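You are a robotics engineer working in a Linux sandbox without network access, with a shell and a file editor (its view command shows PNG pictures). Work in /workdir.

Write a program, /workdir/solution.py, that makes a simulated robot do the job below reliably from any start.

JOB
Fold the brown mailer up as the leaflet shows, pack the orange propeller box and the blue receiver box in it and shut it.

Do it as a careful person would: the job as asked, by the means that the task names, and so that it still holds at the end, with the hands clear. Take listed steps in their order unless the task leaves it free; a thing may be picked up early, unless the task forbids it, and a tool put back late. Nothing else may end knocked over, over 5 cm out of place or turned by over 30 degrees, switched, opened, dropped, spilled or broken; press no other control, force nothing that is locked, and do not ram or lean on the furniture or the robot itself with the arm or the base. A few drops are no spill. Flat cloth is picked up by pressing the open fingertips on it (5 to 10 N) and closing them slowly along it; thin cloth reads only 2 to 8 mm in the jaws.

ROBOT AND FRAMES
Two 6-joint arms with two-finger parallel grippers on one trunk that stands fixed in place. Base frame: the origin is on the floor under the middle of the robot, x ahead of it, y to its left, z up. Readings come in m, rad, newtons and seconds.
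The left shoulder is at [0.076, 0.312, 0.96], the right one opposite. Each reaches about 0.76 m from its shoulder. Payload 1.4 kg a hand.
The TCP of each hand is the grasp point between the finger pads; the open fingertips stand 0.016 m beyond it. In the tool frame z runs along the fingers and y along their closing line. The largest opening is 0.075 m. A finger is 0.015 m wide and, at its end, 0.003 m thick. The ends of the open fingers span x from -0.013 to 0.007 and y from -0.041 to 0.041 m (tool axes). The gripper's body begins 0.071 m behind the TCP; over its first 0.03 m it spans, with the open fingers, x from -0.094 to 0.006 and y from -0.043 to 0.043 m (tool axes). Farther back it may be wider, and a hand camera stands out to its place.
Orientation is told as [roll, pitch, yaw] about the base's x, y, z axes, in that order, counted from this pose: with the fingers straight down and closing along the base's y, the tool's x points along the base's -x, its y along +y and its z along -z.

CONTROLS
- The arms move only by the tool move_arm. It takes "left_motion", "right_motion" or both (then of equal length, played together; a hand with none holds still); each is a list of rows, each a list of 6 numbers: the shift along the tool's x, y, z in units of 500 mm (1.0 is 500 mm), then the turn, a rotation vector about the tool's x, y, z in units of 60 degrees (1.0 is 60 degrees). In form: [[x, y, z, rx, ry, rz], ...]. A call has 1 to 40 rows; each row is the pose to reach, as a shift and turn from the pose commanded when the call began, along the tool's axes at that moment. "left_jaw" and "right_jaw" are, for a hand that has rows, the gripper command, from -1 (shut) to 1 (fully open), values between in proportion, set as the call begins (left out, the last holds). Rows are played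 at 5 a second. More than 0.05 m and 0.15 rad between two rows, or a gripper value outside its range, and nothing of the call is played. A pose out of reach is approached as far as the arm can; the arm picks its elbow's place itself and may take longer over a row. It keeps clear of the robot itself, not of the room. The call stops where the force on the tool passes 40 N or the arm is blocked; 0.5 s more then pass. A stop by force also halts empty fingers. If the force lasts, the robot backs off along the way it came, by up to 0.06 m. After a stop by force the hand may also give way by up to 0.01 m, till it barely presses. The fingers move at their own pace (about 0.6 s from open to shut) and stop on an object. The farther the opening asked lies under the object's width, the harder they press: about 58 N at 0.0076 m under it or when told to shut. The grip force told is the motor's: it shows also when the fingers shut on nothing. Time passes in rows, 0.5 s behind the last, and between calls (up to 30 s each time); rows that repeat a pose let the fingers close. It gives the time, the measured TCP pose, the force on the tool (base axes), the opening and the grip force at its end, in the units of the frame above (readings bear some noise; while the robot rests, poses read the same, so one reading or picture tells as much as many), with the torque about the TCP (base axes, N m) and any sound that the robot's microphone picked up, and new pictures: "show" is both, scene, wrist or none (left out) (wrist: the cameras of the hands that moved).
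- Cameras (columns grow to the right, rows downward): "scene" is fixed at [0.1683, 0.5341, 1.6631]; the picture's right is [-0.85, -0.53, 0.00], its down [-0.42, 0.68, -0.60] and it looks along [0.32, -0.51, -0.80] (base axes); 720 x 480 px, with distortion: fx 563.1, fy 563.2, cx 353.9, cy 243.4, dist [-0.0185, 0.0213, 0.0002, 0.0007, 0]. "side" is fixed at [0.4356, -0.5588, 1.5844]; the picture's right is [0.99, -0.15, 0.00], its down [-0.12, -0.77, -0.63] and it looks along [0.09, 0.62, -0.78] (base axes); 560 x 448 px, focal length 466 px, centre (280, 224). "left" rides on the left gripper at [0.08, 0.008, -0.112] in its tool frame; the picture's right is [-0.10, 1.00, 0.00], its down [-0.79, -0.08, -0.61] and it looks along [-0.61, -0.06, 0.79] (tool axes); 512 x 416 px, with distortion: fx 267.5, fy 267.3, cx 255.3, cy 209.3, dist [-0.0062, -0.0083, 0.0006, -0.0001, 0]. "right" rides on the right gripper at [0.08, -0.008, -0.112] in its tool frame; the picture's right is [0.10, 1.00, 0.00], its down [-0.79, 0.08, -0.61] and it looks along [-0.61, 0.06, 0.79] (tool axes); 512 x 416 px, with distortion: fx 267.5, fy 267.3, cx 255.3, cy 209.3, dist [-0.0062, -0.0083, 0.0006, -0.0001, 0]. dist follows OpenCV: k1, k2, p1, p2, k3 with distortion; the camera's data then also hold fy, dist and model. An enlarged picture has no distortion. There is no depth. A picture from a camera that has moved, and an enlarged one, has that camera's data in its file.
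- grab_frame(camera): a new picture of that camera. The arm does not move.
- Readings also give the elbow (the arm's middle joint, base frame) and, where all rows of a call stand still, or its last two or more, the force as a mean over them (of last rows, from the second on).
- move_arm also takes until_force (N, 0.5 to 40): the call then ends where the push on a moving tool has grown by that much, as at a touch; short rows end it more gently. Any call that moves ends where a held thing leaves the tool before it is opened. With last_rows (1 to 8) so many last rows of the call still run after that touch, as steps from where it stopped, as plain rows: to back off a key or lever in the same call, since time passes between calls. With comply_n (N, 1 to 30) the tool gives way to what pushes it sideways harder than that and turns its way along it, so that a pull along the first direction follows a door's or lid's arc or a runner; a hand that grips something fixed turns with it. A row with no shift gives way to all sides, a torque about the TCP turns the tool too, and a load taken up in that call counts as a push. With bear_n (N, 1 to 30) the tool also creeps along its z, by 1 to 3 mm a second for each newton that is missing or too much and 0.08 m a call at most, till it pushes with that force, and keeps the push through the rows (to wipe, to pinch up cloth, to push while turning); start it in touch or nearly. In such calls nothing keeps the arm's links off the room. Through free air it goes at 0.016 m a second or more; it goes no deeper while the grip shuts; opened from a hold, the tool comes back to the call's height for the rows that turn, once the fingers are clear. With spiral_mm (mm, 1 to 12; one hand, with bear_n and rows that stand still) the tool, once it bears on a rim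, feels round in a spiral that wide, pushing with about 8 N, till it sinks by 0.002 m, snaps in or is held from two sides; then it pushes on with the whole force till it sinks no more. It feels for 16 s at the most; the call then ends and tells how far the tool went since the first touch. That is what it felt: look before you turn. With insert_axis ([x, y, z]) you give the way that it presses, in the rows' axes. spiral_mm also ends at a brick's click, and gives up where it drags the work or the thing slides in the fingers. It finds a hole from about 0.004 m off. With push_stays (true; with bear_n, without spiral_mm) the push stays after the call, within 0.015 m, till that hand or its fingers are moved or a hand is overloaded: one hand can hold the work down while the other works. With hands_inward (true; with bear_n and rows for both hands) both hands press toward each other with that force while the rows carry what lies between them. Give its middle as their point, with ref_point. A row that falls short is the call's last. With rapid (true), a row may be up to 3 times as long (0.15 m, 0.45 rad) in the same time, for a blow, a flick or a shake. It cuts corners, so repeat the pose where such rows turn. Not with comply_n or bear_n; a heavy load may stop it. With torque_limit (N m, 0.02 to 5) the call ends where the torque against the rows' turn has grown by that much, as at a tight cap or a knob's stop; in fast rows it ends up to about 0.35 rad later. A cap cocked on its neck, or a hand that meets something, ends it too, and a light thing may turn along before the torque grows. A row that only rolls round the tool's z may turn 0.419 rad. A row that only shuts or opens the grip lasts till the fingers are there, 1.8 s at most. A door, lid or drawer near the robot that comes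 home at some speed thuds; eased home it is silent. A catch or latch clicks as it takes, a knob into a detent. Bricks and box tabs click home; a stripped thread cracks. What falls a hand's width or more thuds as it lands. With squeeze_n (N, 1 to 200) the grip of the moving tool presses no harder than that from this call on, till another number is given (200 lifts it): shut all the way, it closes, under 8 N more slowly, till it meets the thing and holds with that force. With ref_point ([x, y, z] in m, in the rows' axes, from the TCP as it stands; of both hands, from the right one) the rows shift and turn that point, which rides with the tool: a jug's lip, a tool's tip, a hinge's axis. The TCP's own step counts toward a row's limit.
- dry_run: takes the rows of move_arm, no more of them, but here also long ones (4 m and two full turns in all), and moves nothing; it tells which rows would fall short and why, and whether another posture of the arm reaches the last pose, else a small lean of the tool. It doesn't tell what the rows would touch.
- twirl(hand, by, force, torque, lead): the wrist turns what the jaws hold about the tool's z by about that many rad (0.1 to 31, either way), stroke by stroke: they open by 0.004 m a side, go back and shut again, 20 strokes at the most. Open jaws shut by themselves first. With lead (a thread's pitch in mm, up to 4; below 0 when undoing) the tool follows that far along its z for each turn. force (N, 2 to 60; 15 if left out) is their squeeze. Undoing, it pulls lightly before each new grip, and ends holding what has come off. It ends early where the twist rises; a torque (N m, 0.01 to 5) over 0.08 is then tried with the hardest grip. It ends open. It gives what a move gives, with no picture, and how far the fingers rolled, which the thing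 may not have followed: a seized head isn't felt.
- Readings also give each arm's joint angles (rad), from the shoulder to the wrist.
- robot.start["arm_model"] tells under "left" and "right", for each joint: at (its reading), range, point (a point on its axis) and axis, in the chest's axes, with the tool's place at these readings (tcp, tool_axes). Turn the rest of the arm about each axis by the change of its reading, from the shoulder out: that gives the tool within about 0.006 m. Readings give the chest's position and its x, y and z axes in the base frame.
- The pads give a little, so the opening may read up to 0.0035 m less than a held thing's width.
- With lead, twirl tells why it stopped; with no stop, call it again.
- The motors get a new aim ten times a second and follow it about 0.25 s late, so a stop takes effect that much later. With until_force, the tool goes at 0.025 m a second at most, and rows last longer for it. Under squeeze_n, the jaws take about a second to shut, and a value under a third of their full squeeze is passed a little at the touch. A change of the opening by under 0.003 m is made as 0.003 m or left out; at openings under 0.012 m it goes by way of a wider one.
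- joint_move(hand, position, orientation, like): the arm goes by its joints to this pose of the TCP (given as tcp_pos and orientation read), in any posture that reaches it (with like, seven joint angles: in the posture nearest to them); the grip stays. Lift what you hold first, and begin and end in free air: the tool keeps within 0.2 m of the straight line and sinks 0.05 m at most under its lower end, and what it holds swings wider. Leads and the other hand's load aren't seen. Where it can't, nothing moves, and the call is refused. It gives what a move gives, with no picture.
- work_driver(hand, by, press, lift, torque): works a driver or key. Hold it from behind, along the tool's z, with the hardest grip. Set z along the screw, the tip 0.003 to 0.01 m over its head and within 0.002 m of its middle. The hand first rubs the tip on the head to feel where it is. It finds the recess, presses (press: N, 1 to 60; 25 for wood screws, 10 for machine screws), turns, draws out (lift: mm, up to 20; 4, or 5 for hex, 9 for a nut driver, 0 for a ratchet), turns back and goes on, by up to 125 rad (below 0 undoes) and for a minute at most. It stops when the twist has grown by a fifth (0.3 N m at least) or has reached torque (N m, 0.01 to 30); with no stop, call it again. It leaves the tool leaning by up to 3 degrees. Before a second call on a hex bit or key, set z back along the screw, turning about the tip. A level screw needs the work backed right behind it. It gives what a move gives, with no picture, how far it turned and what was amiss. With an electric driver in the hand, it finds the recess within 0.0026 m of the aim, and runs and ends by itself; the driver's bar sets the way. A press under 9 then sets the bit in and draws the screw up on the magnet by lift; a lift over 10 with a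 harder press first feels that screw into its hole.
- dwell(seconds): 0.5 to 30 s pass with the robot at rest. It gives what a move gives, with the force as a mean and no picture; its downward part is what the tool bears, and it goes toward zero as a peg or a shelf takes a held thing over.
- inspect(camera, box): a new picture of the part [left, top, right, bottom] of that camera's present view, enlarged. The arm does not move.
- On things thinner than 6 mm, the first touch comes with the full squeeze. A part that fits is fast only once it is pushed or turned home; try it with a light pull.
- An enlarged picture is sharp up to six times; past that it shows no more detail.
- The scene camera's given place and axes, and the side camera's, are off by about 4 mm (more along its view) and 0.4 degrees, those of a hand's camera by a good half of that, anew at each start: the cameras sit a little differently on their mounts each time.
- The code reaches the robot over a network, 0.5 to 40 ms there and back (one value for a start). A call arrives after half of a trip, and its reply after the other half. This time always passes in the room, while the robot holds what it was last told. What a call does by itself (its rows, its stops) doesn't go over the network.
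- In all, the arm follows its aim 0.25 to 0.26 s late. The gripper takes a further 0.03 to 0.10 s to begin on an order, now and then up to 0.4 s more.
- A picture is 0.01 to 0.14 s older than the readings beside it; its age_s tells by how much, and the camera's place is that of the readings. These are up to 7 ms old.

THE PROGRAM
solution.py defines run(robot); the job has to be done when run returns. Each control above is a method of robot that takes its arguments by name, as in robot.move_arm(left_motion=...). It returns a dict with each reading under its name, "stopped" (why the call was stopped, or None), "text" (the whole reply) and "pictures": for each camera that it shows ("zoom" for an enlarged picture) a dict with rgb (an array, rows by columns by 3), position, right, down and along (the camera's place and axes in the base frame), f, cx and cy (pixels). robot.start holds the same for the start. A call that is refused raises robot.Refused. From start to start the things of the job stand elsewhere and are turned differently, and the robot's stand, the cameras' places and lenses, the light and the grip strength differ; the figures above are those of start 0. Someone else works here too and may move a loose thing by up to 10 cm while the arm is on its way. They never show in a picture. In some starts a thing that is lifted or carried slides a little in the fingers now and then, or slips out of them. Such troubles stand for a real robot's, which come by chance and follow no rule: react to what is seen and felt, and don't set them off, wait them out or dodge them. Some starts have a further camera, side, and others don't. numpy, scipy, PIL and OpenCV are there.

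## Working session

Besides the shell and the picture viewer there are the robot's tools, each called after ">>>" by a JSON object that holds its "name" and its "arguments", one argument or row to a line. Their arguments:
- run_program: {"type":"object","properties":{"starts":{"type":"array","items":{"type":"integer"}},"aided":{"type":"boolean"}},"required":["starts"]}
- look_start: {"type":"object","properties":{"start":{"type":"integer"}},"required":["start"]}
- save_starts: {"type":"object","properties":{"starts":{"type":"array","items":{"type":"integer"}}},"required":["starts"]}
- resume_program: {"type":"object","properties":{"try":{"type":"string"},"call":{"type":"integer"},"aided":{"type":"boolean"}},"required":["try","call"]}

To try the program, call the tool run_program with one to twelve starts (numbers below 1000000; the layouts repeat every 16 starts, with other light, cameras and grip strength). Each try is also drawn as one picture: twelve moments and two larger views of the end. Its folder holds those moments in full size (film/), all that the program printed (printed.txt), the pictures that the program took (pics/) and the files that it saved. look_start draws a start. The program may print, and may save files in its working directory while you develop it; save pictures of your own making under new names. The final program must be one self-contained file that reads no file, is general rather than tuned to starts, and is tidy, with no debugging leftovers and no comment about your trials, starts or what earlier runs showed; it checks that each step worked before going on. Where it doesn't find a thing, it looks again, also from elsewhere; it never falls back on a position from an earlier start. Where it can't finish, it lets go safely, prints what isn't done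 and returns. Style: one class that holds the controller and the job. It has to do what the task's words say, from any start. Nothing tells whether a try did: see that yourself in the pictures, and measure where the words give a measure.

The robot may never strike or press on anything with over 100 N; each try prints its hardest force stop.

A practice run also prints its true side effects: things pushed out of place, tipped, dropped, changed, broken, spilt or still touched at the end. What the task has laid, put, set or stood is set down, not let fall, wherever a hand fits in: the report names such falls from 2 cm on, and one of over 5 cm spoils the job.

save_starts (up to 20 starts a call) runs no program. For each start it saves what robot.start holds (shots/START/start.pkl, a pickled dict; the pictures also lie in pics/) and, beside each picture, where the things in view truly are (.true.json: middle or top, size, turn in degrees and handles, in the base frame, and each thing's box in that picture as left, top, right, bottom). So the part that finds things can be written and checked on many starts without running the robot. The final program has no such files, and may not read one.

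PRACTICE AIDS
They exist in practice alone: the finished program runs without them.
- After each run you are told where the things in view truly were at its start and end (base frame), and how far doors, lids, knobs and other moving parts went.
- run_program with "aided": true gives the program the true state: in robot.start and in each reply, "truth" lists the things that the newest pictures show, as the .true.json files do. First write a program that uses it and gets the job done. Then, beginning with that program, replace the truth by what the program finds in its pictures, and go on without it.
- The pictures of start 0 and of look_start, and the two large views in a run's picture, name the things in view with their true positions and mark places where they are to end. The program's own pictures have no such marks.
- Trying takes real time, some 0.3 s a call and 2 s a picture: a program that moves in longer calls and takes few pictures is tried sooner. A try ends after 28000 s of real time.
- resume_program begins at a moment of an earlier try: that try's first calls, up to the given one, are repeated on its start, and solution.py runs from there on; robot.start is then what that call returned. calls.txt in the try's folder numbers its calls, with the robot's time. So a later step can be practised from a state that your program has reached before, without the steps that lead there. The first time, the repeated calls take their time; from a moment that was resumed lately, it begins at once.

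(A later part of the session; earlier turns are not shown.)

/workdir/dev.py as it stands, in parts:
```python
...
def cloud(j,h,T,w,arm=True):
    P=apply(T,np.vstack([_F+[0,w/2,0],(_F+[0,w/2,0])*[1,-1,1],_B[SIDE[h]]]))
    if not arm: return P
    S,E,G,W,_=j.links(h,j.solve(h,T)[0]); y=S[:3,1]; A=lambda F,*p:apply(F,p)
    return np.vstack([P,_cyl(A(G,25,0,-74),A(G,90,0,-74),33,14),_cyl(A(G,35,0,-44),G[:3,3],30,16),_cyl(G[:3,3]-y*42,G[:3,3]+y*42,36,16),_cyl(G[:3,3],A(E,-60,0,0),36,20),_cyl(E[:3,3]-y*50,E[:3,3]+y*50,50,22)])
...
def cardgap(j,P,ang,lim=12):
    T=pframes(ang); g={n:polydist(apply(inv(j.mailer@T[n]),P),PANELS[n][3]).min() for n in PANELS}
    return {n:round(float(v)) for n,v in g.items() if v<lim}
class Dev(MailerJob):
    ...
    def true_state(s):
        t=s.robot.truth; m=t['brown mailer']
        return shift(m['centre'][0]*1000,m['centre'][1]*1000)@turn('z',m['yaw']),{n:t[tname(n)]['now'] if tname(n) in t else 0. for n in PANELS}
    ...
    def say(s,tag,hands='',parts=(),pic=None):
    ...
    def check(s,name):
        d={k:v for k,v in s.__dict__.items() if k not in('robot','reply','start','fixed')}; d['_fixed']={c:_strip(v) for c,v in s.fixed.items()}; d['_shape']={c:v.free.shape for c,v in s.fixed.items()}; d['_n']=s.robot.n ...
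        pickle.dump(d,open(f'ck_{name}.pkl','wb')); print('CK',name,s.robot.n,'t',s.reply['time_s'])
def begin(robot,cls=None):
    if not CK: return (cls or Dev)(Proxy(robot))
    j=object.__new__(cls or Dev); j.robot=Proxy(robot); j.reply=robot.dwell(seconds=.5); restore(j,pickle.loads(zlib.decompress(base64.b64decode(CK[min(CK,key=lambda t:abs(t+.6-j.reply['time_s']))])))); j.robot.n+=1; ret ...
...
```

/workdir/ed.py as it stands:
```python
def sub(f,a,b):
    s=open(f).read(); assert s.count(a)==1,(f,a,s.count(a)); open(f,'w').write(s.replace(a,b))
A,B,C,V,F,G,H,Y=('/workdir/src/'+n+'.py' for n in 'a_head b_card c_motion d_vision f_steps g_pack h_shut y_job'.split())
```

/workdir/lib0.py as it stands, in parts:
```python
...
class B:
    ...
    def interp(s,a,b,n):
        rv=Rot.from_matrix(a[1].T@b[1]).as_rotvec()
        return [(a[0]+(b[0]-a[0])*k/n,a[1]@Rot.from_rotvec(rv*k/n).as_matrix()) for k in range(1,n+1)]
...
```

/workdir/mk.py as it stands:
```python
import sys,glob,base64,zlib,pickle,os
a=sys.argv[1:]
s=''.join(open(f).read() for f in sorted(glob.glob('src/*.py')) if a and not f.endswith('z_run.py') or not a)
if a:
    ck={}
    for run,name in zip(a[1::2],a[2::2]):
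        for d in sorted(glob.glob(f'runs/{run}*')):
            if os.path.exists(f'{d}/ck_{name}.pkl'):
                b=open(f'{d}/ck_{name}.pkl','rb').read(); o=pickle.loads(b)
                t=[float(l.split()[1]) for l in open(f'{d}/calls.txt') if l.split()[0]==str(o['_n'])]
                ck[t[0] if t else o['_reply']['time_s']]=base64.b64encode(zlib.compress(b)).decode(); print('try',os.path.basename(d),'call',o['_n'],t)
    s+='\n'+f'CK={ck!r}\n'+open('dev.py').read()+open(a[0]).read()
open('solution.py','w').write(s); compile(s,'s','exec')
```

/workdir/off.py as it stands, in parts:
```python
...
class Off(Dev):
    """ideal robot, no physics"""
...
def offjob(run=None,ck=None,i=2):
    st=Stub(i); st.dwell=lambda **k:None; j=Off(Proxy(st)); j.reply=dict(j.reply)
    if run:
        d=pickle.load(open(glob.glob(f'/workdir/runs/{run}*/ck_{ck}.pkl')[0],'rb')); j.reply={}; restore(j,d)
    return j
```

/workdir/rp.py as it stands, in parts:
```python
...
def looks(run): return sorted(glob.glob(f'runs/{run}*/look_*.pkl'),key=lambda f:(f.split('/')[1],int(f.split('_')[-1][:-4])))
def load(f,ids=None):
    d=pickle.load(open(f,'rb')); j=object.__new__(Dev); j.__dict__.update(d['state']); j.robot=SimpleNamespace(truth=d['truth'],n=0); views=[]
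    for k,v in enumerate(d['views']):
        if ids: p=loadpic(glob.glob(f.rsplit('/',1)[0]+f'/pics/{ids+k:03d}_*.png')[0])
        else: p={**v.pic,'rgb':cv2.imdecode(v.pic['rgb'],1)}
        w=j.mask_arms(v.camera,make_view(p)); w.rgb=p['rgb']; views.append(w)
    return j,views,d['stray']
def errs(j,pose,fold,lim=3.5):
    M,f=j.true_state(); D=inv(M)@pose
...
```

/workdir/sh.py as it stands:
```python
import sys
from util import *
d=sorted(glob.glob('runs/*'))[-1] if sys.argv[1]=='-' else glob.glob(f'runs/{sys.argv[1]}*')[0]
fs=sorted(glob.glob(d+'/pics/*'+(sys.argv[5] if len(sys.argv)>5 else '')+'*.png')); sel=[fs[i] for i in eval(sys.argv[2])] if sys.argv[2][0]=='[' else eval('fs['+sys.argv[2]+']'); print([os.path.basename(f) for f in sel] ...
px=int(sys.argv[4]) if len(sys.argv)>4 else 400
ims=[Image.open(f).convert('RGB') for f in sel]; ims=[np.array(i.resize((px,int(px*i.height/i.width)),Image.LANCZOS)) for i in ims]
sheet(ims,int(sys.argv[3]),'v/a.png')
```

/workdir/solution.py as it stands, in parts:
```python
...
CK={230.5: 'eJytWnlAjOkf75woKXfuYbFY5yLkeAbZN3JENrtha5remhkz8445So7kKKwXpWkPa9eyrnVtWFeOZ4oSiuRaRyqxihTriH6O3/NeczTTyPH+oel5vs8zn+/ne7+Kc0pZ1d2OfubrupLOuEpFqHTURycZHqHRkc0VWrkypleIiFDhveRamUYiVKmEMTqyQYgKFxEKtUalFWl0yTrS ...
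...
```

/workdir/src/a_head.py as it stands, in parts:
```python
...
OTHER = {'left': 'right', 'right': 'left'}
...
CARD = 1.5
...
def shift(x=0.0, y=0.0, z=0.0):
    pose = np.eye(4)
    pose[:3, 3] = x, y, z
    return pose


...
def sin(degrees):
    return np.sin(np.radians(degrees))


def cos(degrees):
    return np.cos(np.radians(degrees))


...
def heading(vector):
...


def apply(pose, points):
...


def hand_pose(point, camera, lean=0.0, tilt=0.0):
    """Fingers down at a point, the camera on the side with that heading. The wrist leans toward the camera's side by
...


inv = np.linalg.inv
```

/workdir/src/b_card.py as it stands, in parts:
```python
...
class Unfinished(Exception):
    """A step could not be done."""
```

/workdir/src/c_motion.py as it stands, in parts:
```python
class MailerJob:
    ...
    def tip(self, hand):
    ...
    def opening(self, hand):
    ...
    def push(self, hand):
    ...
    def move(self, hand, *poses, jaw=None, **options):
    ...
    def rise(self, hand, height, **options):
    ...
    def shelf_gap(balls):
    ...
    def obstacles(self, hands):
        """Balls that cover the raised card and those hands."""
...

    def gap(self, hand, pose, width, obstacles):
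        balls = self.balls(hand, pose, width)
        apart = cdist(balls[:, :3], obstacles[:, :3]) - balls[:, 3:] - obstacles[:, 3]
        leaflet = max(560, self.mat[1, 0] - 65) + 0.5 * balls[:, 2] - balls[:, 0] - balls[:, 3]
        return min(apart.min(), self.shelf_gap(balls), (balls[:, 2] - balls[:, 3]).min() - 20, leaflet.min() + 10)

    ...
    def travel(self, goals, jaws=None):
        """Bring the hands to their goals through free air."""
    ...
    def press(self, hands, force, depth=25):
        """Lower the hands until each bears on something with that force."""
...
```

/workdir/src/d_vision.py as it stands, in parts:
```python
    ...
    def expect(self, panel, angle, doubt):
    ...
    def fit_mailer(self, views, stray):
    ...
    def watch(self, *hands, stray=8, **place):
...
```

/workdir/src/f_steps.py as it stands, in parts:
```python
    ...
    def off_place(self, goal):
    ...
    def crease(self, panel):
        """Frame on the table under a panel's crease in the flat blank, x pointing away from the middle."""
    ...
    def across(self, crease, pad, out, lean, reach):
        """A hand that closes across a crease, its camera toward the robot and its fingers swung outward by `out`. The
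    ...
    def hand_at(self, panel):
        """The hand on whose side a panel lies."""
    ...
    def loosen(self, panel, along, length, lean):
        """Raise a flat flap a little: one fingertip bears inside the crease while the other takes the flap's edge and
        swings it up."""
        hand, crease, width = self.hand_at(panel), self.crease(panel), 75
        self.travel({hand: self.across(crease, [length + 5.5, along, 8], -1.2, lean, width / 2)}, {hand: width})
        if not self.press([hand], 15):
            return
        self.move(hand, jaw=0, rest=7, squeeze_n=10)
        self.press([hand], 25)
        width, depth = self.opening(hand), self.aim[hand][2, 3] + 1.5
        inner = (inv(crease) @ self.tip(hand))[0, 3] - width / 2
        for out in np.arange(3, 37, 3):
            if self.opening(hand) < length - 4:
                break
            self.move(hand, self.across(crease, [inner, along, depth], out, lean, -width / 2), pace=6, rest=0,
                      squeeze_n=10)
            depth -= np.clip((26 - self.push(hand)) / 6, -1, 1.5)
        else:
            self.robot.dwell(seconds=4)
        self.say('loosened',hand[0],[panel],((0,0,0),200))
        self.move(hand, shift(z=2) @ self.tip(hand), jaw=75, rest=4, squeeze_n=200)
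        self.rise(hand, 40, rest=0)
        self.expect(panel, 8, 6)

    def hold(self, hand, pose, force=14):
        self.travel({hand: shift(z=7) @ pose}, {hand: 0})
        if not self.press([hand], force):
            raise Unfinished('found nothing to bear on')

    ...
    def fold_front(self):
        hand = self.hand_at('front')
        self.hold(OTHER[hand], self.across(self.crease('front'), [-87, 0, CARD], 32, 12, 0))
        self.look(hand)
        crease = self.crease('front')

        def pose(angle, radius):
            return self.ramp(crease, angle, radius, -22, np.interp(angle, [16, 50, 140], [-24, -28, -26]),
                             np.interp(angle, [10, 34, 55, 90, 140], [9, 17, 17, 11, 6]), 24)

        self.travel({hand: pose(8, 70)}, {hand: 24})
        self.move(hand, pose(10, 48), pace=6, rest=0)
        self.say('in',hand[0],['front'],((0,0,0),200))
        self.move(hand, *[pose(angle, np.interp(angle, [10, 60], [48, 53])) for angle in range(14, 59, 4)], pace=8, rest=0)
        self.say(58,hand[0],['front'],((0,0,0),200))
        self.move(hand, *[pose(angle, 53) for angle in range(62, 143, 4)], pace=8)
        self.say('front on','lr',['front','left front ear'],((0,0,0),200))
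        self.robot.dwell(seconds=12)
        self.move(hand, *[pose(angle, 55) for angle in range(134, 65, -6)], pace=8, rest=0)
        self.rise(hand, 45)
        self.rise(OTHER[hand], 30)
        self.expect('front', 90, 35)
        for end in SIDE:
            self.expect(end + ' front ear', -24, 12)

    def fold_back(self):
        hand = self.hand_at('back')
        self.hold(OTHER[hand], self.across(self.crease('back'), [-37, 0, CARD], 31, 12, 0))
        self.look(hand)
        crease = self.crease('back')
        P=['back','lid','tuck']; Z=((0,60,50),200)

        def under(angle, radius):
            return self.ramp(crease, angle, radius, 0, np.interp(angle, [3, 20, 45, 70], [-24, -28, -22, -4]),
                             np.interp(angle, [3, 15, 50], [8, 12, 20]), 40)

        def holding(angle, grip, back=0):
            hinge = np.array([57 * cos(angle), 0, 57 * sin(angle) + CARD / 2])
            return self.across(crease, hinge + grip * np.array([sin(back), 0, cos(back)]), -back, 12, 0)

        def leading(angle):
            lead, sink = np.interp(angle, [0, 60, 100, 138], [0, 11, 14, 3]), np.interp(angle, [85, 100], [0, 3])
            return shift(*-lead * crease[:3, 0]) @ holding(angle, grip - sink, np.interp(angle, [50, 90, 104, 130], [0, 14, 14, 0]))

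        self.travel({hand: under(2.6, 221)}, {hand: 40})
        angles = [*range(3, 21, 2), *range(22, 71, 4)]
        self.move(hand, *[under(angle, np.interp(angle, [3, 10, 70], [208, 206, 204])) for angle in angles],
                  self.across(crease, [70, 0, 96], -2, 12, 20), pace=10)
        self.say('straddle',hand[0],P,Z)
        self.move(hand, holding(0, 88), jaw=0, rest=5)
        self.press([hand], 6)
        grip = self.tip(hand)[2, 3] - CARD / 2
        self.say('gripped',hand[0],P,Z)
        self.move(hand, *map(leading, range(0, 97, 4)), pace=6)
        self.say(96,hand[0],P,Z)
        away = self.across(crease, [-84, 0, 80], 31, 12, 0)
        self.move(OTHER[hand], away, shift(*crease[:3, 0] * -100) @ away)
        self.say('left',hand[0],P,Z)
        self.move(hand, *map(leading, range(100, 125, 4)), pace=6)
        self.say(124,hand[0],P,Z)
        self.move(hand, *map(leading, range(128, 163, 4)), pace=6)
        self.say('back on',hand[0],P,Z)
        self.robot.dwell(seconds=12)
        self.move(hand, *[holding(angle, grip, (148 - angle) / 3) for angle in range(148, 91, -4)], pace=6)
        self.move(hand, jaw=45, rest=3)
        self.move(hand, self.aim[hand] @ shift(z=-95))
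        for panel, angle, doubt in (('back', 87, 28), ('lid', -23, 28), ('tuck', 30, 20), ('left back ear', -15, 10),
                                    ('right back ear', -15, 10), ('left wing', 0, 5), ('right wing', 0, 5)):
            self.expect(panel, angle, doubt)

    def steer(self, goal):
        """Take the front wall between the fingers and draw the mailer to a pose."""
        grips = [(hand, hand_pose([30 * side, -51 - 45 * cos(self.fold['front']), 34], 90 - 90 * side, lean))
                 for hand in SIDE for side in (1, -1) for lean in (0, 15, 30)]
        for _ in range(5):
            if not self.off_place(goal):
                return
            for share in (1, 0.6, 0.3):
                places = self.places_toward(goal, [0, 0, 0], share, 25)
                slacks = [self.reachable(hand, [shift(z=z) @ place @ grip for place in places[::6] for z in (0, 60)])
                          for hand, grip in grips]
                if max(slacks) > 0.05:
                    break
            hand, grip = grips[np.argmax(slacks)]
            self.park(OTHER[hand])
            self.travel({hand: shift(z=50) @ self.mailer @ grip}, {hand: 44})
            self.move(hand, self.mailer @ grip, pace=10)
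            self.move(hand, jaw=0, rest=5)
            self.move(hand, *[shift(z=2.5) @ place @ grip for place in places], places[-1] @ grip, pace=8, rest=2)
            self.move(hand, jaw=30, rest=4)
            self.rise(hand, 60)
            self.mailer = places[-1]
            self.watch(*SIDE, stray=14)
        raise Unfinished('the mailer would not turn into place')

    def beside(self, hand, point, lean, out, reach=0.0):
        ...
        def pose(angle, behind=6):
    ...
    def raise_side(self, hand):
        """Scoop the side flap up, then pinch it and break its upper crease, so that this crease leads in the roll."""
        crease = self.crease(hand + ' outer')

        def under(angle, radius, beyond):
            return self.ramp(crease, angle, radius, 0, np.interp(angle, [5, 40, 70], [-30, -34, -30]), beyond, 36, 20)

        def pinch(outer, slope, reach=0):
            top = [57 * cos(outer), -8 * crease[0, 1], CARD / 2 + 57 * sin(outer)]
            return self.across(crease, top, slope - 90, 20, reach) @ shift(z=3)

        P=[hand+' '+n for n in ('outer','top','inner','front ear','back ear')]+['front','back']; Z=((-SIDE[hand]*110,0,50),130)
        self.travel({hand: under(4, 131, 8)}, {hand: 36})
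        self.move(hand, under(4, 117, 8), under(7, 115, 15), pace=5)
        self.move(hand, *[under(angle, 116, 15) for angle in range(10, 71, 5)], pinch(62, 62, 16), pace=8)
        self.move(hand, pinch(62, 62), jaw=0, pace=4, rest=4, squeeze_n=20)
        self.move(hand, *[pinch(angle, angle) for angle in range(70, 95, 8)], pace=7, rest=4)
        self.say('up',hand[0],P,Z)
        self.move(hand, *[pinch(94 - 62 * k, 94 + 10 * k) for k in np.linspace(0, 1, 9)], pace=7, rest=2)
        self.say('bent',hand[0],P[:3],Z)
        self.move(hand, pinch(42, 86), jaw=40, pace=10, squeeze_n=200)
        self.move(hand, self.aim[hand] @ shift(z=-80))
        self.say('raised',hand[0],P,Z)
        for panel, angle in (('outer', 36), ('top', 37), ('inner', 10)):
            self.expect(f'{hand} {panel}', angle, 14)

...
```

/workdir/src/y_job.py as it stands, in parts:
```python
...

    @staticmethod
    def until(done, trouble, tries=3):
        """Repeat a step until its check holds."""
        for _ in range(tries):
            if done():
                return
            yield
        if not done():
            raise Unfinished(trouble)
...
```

```bash
cd /workdir && python - <<'E'
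from ed import *
s=open(F).read()
a=s.index("        hand, crease, width = self.hand_at(panel), self.crease(panel), 75"); b=s.index("    def hold(self")
s=s[:a]+'''        hand, crease = self.hand_at(panel), self.crease(panel)
        self.travel({hand: self.across(crease, [length + 5.5, along, 6], -0.8, lean, 37.5)}, {hand: 75})
        if self.press([hand], 21) and self.move(hand, jaw=0, rest=7, squeeze_n=12) and self.press([hand], 24):
            width, depth = self.opening(hand), self.aim[hand][2, 3] + 1
            inner = (inv(crease) @ self.tip(hand))[0, 3] - width / 2
            for out in range(3, 25, 3):
                if self.opening(hand) < length:
                    break
                self.move(hand, self.across(crease, [inner, along, depth], out, lean, -width / 2), pace=6, rest=0)
                depth -= np.clip((27 - self.push(hand)) / 4, -1, 2)
            else:
                self.robot.dwell(seconds=4)
        self.say('loosened',hand[0],[panel],((0,0,0),200))
        self.move(hand, shift(z=2) @ self.tip(hand), jaw=75, rest=4, squeeze_n=200)
        self.rise(hand, 40, rest=0)
        self.expect(panel, 10, 6)

'''+s[b:]
a=s.index("        self.travel({hand: pose(8, 70)}"); b=s.index("        self.say(58")
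s=s[:a]+'''        self.travel({hand: self.across(crease, [62, -22, 3], -24, 12, 12)}, {hand: 24})
        self.move(hand, pose(26, 50), pace=6, rest=0)
        self.say('in',hand[0],['front'],((0,0,0),200))
        self.move(hand, *[pose(angle, np.interp(angle, [10, 60], [48, 53])) for angle in range(30, 59, 4)], pace=8, rest=0)
'''+s[b:]
a=s.index("        def holding(angle, grip, back=0):"); b=s.index("        self.travel({hand: under(2.6")
s=s[:a]+'''        def holding(angle, grip, back=0, lead=0):
            hinge = np.array([57 * cos(angle), 0, 57 * sin(angle) + CARD / 2])
            return self.across(crease, hinge + grip * np.array([sin(back), 0, cos(back)]), -back, 12, lead)

        def leading(angle):
            return holding(angle, grip - np.interp(angle, [0, 20, 80, 104], [0, -2, -1, 3]),
                           np.interp(angle, [40, 90, 112, 140], [0, 18, 18, 0]), np.interp(angle, [0, 50, 95, 112, 138], [4, 18, 18, 8, 3]))

        def wall():
            return heading(apply(inv(crease) @ self.tip(hand), [0, 0, grip])[::2])

'''+s[b:]
a=s.index("        self.move(hand, *map(leading, range(0, 97, 4)), pace=6)"); b=s.index("        self.say('back on'")
s=s[:a]+'''        self.move(hand, *map(leading, range(0, 61, 4)), pace=6)
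        self.say('60 %.0f'%wall(),'lr',P,Z)
        self.move(hand, *map(leading, range(64, 97, 4)), pace=6)
        self.say('96 %.0f'%wall(),'lr',P,Z)
        angle = 96
        while wall() < 106 and angle < 124:
            angle += 6
            self.move(hand, leading(angle), pace=6)
            self.say('%d %.0f'%(angle,wall()),hand[0],P,Z)
        away = self.across(crease, [-84, 0, 80], 31, 12, 0)
        self.move(OTHER[hand], away, shift(*crease[:3, 0] * -100) @ away)
        self.say('left',hand[0],P,Z)
        self.move(hand, *map(leading, range(angle + 4, 163, 4)), pace=6)
'''+s[b:]
open(F,'w').write(s)
sub(F,"[-37, 0, CARD], 31, 12, 0))","[-37, 0, CARD], 31, 12, 0), 17)")
sub(F,"""        self.travel({hand: under(4, 131, 8)}, {hand: 36})
        self.move(hand, under(4, 117, 8), under(7, 115, 15), pace=5)
        self.move(hand, *[under(angle, 116, 15) for angle in range(10, 71, 5)]""","""        self.travel({hand: self.across(crease, [123, 0, 3], -30, 20, 18)}, {hand: 36})
        self.move(hand, under(10, 116, 15), pace=5, rest=0)
        self.move(hand, *[under(angle, 116, 15) for angle in range(15, 71, 5)]""")
E
cat > x.py <<'E'
def run(robot):
    j=begin(robot); j.VERB=1; j.QUIET=1; stages(j,1,2)
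E
python mk.py x.py 070 prepare
```

```text
try 070_start1 call 125 [230.5]
try 070_start2 call 112 [202.4]
try 070_start3 call 123 [226.8]
try 070_start4 call 116 [220.0]
```

>>> {"name": "resume_program", "arguments": {
  "try": "070_start3",
  "call": 123,
  "aided": true
}}

```text
start 3: the program crashed; ended at 228 s after 1 calls; force stops 0; side effects: none; picture: runs/073_start3/film.png
truly, at the start (base frame, m): brown mailer middle [0.299, 0.006, 0.741], turned -110.0 degrees; orange propeller box middle [0.519, 0.227, 0.748], turned 118.0 degrees; brown mailer inside top [0.302, 0.005, 0.742], turned -110.0 degrees; blue receiver box middle [0.321, -0.282, 0.748], turned 29.0 degrees; scrap tray middle [0.369, 0.495, 0.755], turned -90.0 degrees; gold thumb nut middle [0.359, 0.696, 0.768], turned -90.0 degrees; arm middle [0.305, 0.705, 0.763], turned -140.0 degrees; brown mailer right back ear middle [0.336, -0.119, 0.741], turned to 0.0 degrees (shut 90.0, open 0.0); brown mailer right outer wall middle [0.26, -0.102, 0.741], turned to -0.0 degrees (shut 90.0, open 0.0); brown mailer right wall top middle [0.25, -0.131, 0.741], turned to -0.0 degrees (shut 90.0, open 0.0); arm middle [0.412, 0.705, 0.763], turned -40.0 degrees; brown mailer right inner wall middle [0.24, -0.159, 0.741], turned to -0.0 degrees (shut 90.0, open 0.0); brown mailer right lid wing middle [0.415, -0.14, 0.741], turned to 0.0 degrees (shut 90.0, open 0.0); brown mailer back wall middle [0.374, -0.021, 0.741], turned to -0.0 degrees (shut 90.0, open 0.0); top deck middle [0.359, 0.75, 0.766], turned -90.0 degrees; brown mailer right front ear middle [0.19, -0.067, 0.741], turned to -0.0 degrees (shut 90.0, open 0.0)
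truly, at the end (base frame, m): brown mailer middle [0.348, -0.038, 0.741], turned -1.0 degrees; orange propeller box middle [0.499, 0.318, 0.748], turned 118.0 degrees; brown mailer inside top [0.348, -0.034, 0.742], turned -1.0 degrees; blue receiver box middle [0.321, -0.282, 0.748], turned 29.0 degrees; brown mailer left lid wing middle [0.253, 0.123, 0.741], turned to 0.1 degrees (shut 90.0, open 0.0); brown mailer lid middle [0.352, 0.12, 0.741], turned to 0.0 degrees (shut 90.0, open 0.0); brown mailer left back ear middle [0.244, 0.042, 0.741], turned to 0.1 degrees (shut 90.0, open 0.0); brown mailer left front ear middle [0.241, -0.114, 0.741], turned to 0.1 degrees (shut 90.0, open 0.0); brown mailer front wall middle [0.346, -0.117, 0.741], turned to -0.0 degrees (shut 90.0, open 0.0); brown mailer back wall middle [0.35, 0.042, 0.741], turned to -0.0 degrees (shut 90.0, open 0.0); brown mailer tuck flap middle [0.353, 0.195, 0.741], turned to 0.2 degrees (shut 90.0, open 0.0); brown mailer left outer wall middle [0.234, -0.036, 0.741], turned to 0.0 degrees (shut 90.0, open 0.0); brown mailer right lid wing middle [0.45, 0.119, 0.741], turned to 0.3 degrees (shut 90.0, open 0.0); brown mailer left wall top middle [0.203, -0.035, 0.741], turned to 0.2 degrees (shut 90.0, open 0.0); brown mailer right front ear middle [0.452, -0.118, 0.741], turned to 0.1 degrees (shut 90.0, open 0.0); brown mailer right back ear middle [0.455, 0.037, 0.741], turned to 0.2 degrees (shut 90.0, open 0.0)
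truly, parts that move: brown mailer right back ear turns from 90 (shut) to 0 (open) degrees: 0 at the start, 0 to 0.2 on the way, 0.2 at the end; brown mailer right outer wall turns from 90 (shut) to 0 (open) degrees: -0 at the start, -0 to -0 on the way, -0 at the end; brown mailer right wall top turns from 90 (shut) to 0 (open) degrees: -0 at the start, -0 to -0 on the way, -0 at the end; brown mailer right inner wall turns from 90 (shut) to 0 (open) degrees: -0 at the start, -0 to -0 on the way, -0 at the end; brown mailer right lid wing turns from 90 (shut) to 0 (open) degrees: 0 at the start, 0 to 0.3 on the way, 0.3 at the end; brown mailer back wall turns from 90 (shut) to 0 (open) degrees: -0 at the start, -0 to -0 on the way, -0 at the end; brown mailer right front ear turns from 90 (shut) to 0 (open) degrees: -0 at the start, -0 to 0.1 on the way, 0.1 at the end; brown mailer left lid wing turns from 90 (shut) to 0 (open) degrees: 0.1 at the start, 0.1 to 0.1 on the way, 0.1 at the end
Traceback (most recent call last):
  File "solution.py", line 1538, in run
    j=begin(robot); j.VERB=1; j.QUIET=1; stages(j,1,2)
                                         ^^^^^^
NameError: name 'stages' is not defined
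```

```bash
cd /workdir && cat >> dev.py <<'E'
STAGES=['prepare','raise_walls','fold_ears','raise_sides','roll_sides','pack','shut']
def stages(j,first=0,last=7):
    try:
        for s in STAGES[first:last]:
            getattr(j,s)(); j.check(s)
    except Unfinished as e: print('UNFINISHED',e)
    print({n.replace('left ','L').replace('right ','R'):round(v) for n,v in j.true_state()[1].items() if abs(v)>2})
E
python mk.py x.py 070 prepare
```

```text
try 070_start1 call 125 [230.5]
try 070_start2 call 112 [202.4]
try 070_start3 call 123 [226.8]
try 070_start4 call 116 [220.0]
```

>>> {"name": "resume_program", "arguments": {
  "try": "070_start3",
  "call": 123,
  "aided": true
}}

```text
start 3: the program ran to its end; ended at 461 s after 158 calls; force stops 1, the hardest at 40 N; side effects: none; picture: runs/074_start3/film.png
truly, at the start (base frame, m): brown mailer middle [0.299, 0.006, 0.741], turned -110.0 degrees; orange propeller box middle [0.519, 0.227, 0.748], turned 118.0 degrees; brown mailer inside top [0.302, 0.005, 0.742], turned -110.0 degrees; blue receiver box middle [0.321, -0.282, 0.748], turned 29.0 degrees; scrap tray middle [0.369, 0.495, 0.755], turned -90.0 degrees; gold thumb nut middle [0.359, 0.696, 0.768], turned -90.0 degrees; arm middle [0.305, 0.705, 0.763], turned -140.0 degrees; brown mailer right back ear middle [0.336, -0.119, 0.741], turned to 0.0 degrees (shut 90.0, open 0.0); brown mailer right outer wall middle [0.26, -0.102, 0.741], turned to -0.0 degrees (shut 90.0, open 0.0); brown mailer right wall top middle [0.25, -0.131, 0.741], turned to -0.0 degrees (shut 90.0, open 0.0); arm middle [0.412, 0.705, 0.763], turned -40.0 degrees; brown mailer right inner wall middle [0.24, -0.159, 0.741], turned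 to -0.0 degrees (shut 90.0, open 0.0); brown mailer right lid wing middle [0.415, -0.14, 0.741], turned to 0.0 degrees (shut 90.0, open 0.0); brown mailer back wall middle [0.374, -0.021, 0.741], turned to -0.0 degrees (shut 90.0, open 0.0); top deck middle [0.359, 0.75, 0.766], turned -90.0 degrees; brown mailer right front ear middle [0.19, -0.067, 0.741], turned to -0.0 degrees (shut 90.0, open 0.0)
truly, at the end (base frame, m): brown mailer middle [0.358, -0.097, 0.741], turned 13.0 degrees; orange propeller box middle [0.499, 0.318, 0.748], turned 118.0 degrees; brown mailer inside top [0.357, -0.093, 0.742], turned 13.0 degrees; blue receiver box middle [0.321, -0.282, 0.748], turned 29.0 degrees; brown mailer lid middle [0.344, -0.036, 0.845], turned to -24.2 degrees (shut 90.0, open 0.0); brown mailer tuck flap middle [0.34, -0.016, 0.917], turned to 11.6 degrees (shut 90.0, open 0.0); brown mailer left lid wing middle [0.248, -0.057, 0.846], turned to 0.2 degrees (shut 90.0, open 0.0); brown mailer front wall middle [0.369, -0.15, 0.769], turned to 83.1 degrees (shut 90.0, open 0.0); brown mailer back wall middle [0.347, -0.05, 0.77], turned to 94.8 degrees (shut 90.0, open 0.0); brown mailer right lid wing middle [0.44, -0.014, 0.846], turned to 0.3 degrees (shut 90.0, open 0.0); brown mailer left front ear middle [0.267, -0.176, 0.767], turned to -7.1 degrees (shut 90.0, open 0.0); brown mailer left back ear middle [0.245, -0.059, 0.769], turned to -36.1 degrees (shut 90.0, open 0.0); brown mailer left outer wall middle [0.246, -0.122, 0.741], turned to 0.0 degrees (shut 90.0, open 0.0); brown mailer right front ear middle [0.473, -0.13, 0.767], turned to -7.1 degrees (shut 90.0, open 0.0); brown mailer right back ear middle [0.443, -0.015, 0.769], turned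 to -36.1 degrees (shut 90.0, open 0.0); brown mailer left wall top middle [0.216, -0.129, 0.741], turned to 0.1 degrees (shut 90.0, open 0.0)
truly, parts that move: brown mailer right back ear turns from 90 (shut) to 0 (open) degrees: 0 at the start, -65.9 to 0.3 on the way, -36.1 at the end; brown mailer right outer wall turns from 90 (shut) to 0 (open) degrees: -0 at the start, -0 to 0.2 on the way, 0.1 at the end; brown mailer right wall top turns from 90 (shut) to 0 (open) degrees: -0 at the start, -0 to -0 on the way, -0 at the end; brown mailer right inner wall turns from 90 (shut) to 0 (open) degrees: -0 at the start, -0 to -0 on the way, -0 at the end; brown mailer right lid wing turns from 90 (shut) to 0 (open) degrees: 0 at the start, 0 to 0.3 on the way, 0.3 at the end; brown mailer back wall turns from 90 (shut) to 0 (open) degrees: -0 at the start, -0.5 to 162.4 on the way, 94.8 at the end; brown mailer right front ear turns from 90 (shut) to 0 (open) degrees: -0 at the start, -18.9 to 0.1 on the way, -7.1 at the end; brown mailer left lid wing turns from 90 (shut) to 0 (open) degrees: 0.1 at the start, 0.1 to 0.2 on the way, 0.2 at the end
141 loosened r -25,-75,16 e 0,-2,10 F 0,3,22 w 60 | 27 | -1,1,0,0
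162 in r -21,-91,10 e -2,-12,-5 F 0,-6,0 w 25 | 8 | -1,2,0,0
164 58 r -22,-86,25 e -4,-25,-12 F 0,-10,2 w 25 | 24 | -1,2,0,0
167 front on l 1,36,1 e 3,-7,10 F -1,5,13 w 0 r -23,-5,32 e -2,-9,-2 F -1,-6,5 w 25 | 145,-14 | -1,2,0,0
STOP 188 stopped in row 1 (left hand): the force on the tool passed its limit at 40 N (the readings are from after the stop); the commanded pose is now the mea
189 loosened l 0,228,4 e 0,0,0 F -2,0,4 w 72 | 0 | 0,3,0,0
210 loosened l 0,227,15 e 0,2,8 F -1,-2,24 w 58 | 32 | 0,3,0,0
230 straddle l -1,105,95 e -1,4,-1 F -1,3,1 w 40 | 21,56,15 | 0,3,0,0
246 gripped l -1,110,75 e -1,2,2 F 0,1,12 w 1 | 0,90,3 | 0,4,0,0
248 60 56 l -2,88,123 e -2,17,-5 F 2,1,-1 w 1 r 1,15,3 e 4,9,9 F -1,-5,13 w 0 | 53,35,3 | 0,4,0,0
250 96 101 l -2,59,129 e -2,8,-3 F 0,3,3 w 1 r 1,15,3 e 4,9,9 F -1,-4,13 w 0 | 104,-30,3 | 0,4,0,0
252 102 107 l -2,54,127 e -2,6,-2 F -2,4,2 w 1 | 110,-36,3 | 0,4,0,0
254 left l -2,52,128 e -2,4,-2 F -1,1,3 w 1 | 108,-34,3 | 0,0,0,0
256 back on l -2,-3,101 e -2,3,11 F 1,1,19 w 1 | 152,-62,3 | 0,-1,0,0
277 look eici 0.05 [12.5 84.2] -125 {'lid': -13}
281 look eici 0.09 [-60.9  14.2] -19 {'back': 4, 'lid': -5}
UNFINISHED the mailer is not to be seen
{'front': 83, 'back': 95, 'lid': -24, 'tuck': 12, 'Lfront ear': -7, 'Lback ear': -36, 'Rfront ear': -7, 'Rback ear': -36}
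```

```bash
cd /workdir && tail -28 runs/074_start3/calls.txt | tr '\n' ';'; python sh.py 074 "-12:" 4 340
```

```text
254 398.1 s inspect;255 402.9 s move_arm;256 402.9 s inspect;257 415.4 s dwell;258 419.6 s move_arm;259 421.3 s move_arm;260 423.1 s move_arm;261 426.1 s move_arm;262 426.1 s grab_frame;263 426.1 s grab_frame;264 426.1 s inspect;265 426.2 s inspect;266 431.1 s move_arm;267 439.1 s move_arm;268 440.8 s move_arm;269 442.8 s move_arm;270 448.9 s move_arm;271 450.7 s move_arm;272 452.0 s move_arm;273 458.9 s move_arm;274 458.9 s grab_frame;275 458.9 s grab_frame;276 458.9 s inspect;277 459.0 s inspect;278 460.7 s grab_frame;279 460.8 s grab_frame;280 460.8 s inspect;281 460.9 s inspect;['297_left.png', '298_right.png', '299_zoom.png', '300_zoom.png', '310_left.png', '311_right.png', '312_zoom.png', '313_zoom.png', '314_left.png', '315_right.png', '316_zoom.png', '317_zoom.png']
```

View /workdir/v/a.png

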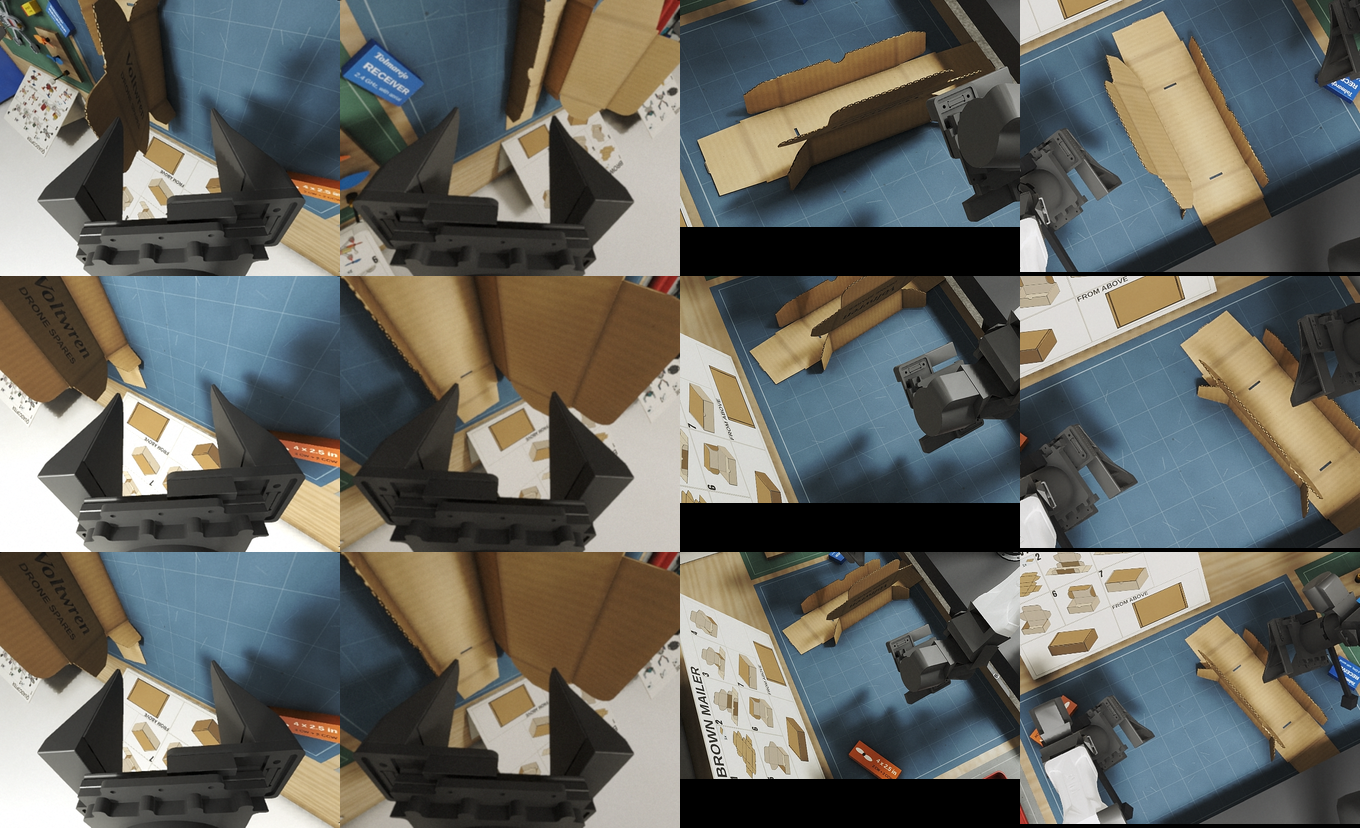

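```bash
cd /workdir && sed -i "s#+'\\\\n'+open('/workdir/calc.py').read()+\"CK=''#+\"\\\\nCK=''#" off.py && head -2 off.py | cut -c1-260 && cat > t.py <<'E'
exec(open('rp.py').read())
f=[f for f in looks('074') if '265' in f][0]
j0,views,st=load(f)
found,pose,fold=j0.fit_mailer(views,st); print(found,errs(j0,pose,fold))
j=offjob(i=3); j.__dict__.update({k:v for k,v in j0.__dict__.items() if k!='robot'}); j.mailer,j.fold=pose,fold
print(j.bench[:2,3],j.mailer[:2,3],heading(j.mailer[:,0]))
op=Off.play
def play(s,paths,jaws=None,**o):
    for h,p in paths.items():
        g={}
        for T in p[::2]:
            for n,v in cardgap(s,cloud(s,h,T,(jaws or {}).get(h,s.opening(h))),s.fold).items(): g[n]=min(v,g.get(n,99))
        print(h,len(p),p[-1][:3,3],round(heading(-p[-1][:,0]*-1)),g)
    return op(s,paths,jaws,**o)
Off.play=play
def stop(*a,**k): raise SystemExit
j.watch=stop
j.steer(j.bench)
E
python t.py
```

```text
import glob,pickle,sys
exec(''.join(open(f).read() for f in sorted(glob.glob('/workdir/src/*.py')) if not f.endswith('z_run.py'))+"\nCK=''\n"+open('/workdir/dev.py').read())
0.6114486597323807 (array([ 1. , -1.5]), 0, {})
[405.  38.] [354.  -35.5] -1.3436546459478849
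right 11 [ 300. -330.  170.] -150 {}
left 35 [322.7 -90.9  84. ] 179 {'tuck': 0, 'lid': 0}
left 6 [322.7 -90.9  34. ] 179 {}
left 6 [322.7 -90.9  34. ] 179 {'front': 0}
left 28 [348.9  68.   34. ] 90 {'front': 0, 'lid': 0, 'back': 0, 'tuck': 0, 'left wing': 11}
left 5 [348.9  68.   34. ] 90 {'lid': 0, 'tuck': 3}
left 4 [348.9  68.   94. ] 90 {'lid': 0, 'tuck': 0}
```

```bash
cd /workdir && python - <<'E'
from ed import *
sub(C,'''    def gap(self, hand, pose, width, obstacles):
        balls = self.balls(hand, pose, width)
        apart = cdist(balls[:, :3], obstacles[:, :3]) - balls[:, 3:] - obstacles[:, 3]
        leaflet = max(560, self.mat[1, 0] - 65) + 0.5 * balls[:, 2] - balls[:, 0] - balls[:, 3]
        return min(apart.min(), self.shelf_gap(balls),''','''    @staticmethod
    def apart(balls, others):
        return (cdist(balls[:, :3], others[:, :3]) - balls[:, 3:] - others[:, 3]).min()

    def gap(self, hand, pose, width, obstacles):
        balls = self.balls(hand, pose, width)
        leaflet = max(560, self.mat[1, 0] - 65) + 0.5 * balls[:, 2] - balls[:, 0] - balls[:, 3]
        return min(self.apart(balls, obstacles), self.shelf_gap(balls),''')
sub(F,'''        grips = [(hand, hand_pose([30 * side, -51 - 45 * cos(self.fold['front']), 34], 90 - 90 * side, lean))
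                 for hand in SIDE for side in (1, -1) for lean in (0, 15, 30)]
        for _ in range(5):
            if not self.off_place(goal):
                return
''','''        for _ in self.until(lambda: not self.off_place(goal), 'the mailer would not turn into place', 5):
            lid = self.obstacles([])
            lid = lid[np.abs(lid[:, 2]) > 70]
            grips = [(hand, hand_pose([30 * side, -51 - 45 * cos(self.fold['front']), 34], 90 - 90 * side, lean))
                     for hand in SIDE for side in (1, -1) for lean in (0, 15, 30)]
            grips = [(hand, grip) for hand, grip in grips if self.mailer[1, 1] * SIDE[hand] < 0.5
                     and self.apart(self.balls(hand, self.mailer @ grip, 44), lid) > 15]
''')
sub(F,'''            self.watch(*SIDE, stray=14)
        raise Unfinished('the mailer would not turn into place')
''','''            self.watch(*SIDE, stray=14)
''')
sub(F,"np.interp(angle, [10, 34, 55, 90, 140], [9, 17, 17, 11, 6])","np.interp(angle, [26, 58, 90, 140], [12, 14, 11, 6])")
sub(F,"range(angle + 4, 163, 4)","range(angle + 4, 155, 4)")
sub(F,"range(148, 91, -4)","range(144, 91, -4)")
sub(F,"('tuck', 30, 20), ('left back ear', -15, 10),\n                                    ('right back ear', -15, 10)","('tuck', 20, 15), ('left back ear', -20, 12),\n                                    ('right back ear', -20, 12)")
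sub(F,"""        self.move(hand, *map(leading, range(0, 61, 4)), pace=6)
        self.say('60 %.0f'%wall(),'lr',P,Z)
        self.move(hand, *map(leading, range(64, 97, 4)), pace=6)
""","""        self.move(hand, *map(leading, range(0, 97, 4)), pace=6)
""")
sub(F,"        self.say('straddle',hand[0],P,Z)\n","")
sub(F,"        self.say('left',hand[0],P,Z)\n","")
sub(F,"            self.say('%d %.0f'%(angle,wall()),hand[0],P,Z)\n","")
sub(F,"self.say('96 %.0f'%wall(),'lr',P,Z)","self.say('96 %.0f'%wall(),hand[0],P,Z)")
sub(F,"self.say('front on','lr',","self.say('front on',hand[0],")
E
cat >> t.py <<'E'
E
python t.py; cat > x.py <<'E'
def run(robot):
    j=begin(robot); j.VERB=1; j.QUIET=1; stages(j,0,3)
E
python mk.py x.py
```

```text
0.6114486597323807 (array([ 1. , -1.5]), 0, {})
[405.  38.] [354.  -35.5] -1.3436546459478849
left 16 [300. 330. 170.] 150 {}
right 13 [322.7 -90.9  84. ] 179 {}
right 6 [322.7 -90.9  34. ] 179 {}
right 6 [322.7 -90.9  34. ] 179 {'front': 0}
right 28 [341.9  29.9  34. ] 125 {'front': 0, 'back': 0, 'lid': 0, 'tuck': 0, 'left wing': 11}
right 5 [341.9  29.9  34. ] 125 {'back': 0, 'lid': 0, 'tuck': 0}
right 4 [341.9  29.9  94. ] 125 {'back': 0, 'lid': 0, 'tuck': 0}
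```

```bash
cd /workdir && cat >> dev.py <<'E'
import builtins,traceback
def print(*a,**k):
    if __name__=='__main__': return builtins.print(*a,**k)
    with open('log.txt','a') as f: builtins.print(*a,file=f)
def stages(j,first=0,last=7):
    s=None
    try:
        for s in STAGES[first:last]:
            getattr(j,s)(); j.check(s)
        builtins.print('OK')
    except Unfinished as e: print('UNFINISHED',e); builtins.print('UNFINISHED',s,e)
    except Exception: print(traceback.format_exc()); builtins.print('CRASH',s,traceback.format_exc()[-300:])
    print({n.replace('left ','L').replace('right ','R'):round(v) for n,v in j.true_state()[1].items() if abs(v)>2})
E
python - <<'E'
import re
s=open('/workdir/dev.py').read()
a=s.index("def stages(j,first=0,last=7):"); b=s.index("import builtins")
open('/workdir/dev.py','w').write(s[:a]+s[b:])
E
cat > lg.sh <<'E'
# lg.sh run_startN [from-ck] [to-ck]
for d in /workdir/runs/$1*; do echo "== $(basename $d)"; if [ -n "$2" ] && grep -q "CK $2" $d/log.txt; then sed -n "/CK $2/,/CK ${3:-zzz}/p" $d/log.txt; else sed -n "1,/CK ${3:-zzz}/p" $d/log.txt; fi | sed "s/left /L/g; s/right /R/g; s/'//g" | cut -c1-150; done
E
cat > x.py <<'E'
def run(robot):
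    j=begin(robot); j.VERB=1; j.QUIET=1; stages(j,0,7)
E
python mk.py x.py
```

```text
(no output)
```

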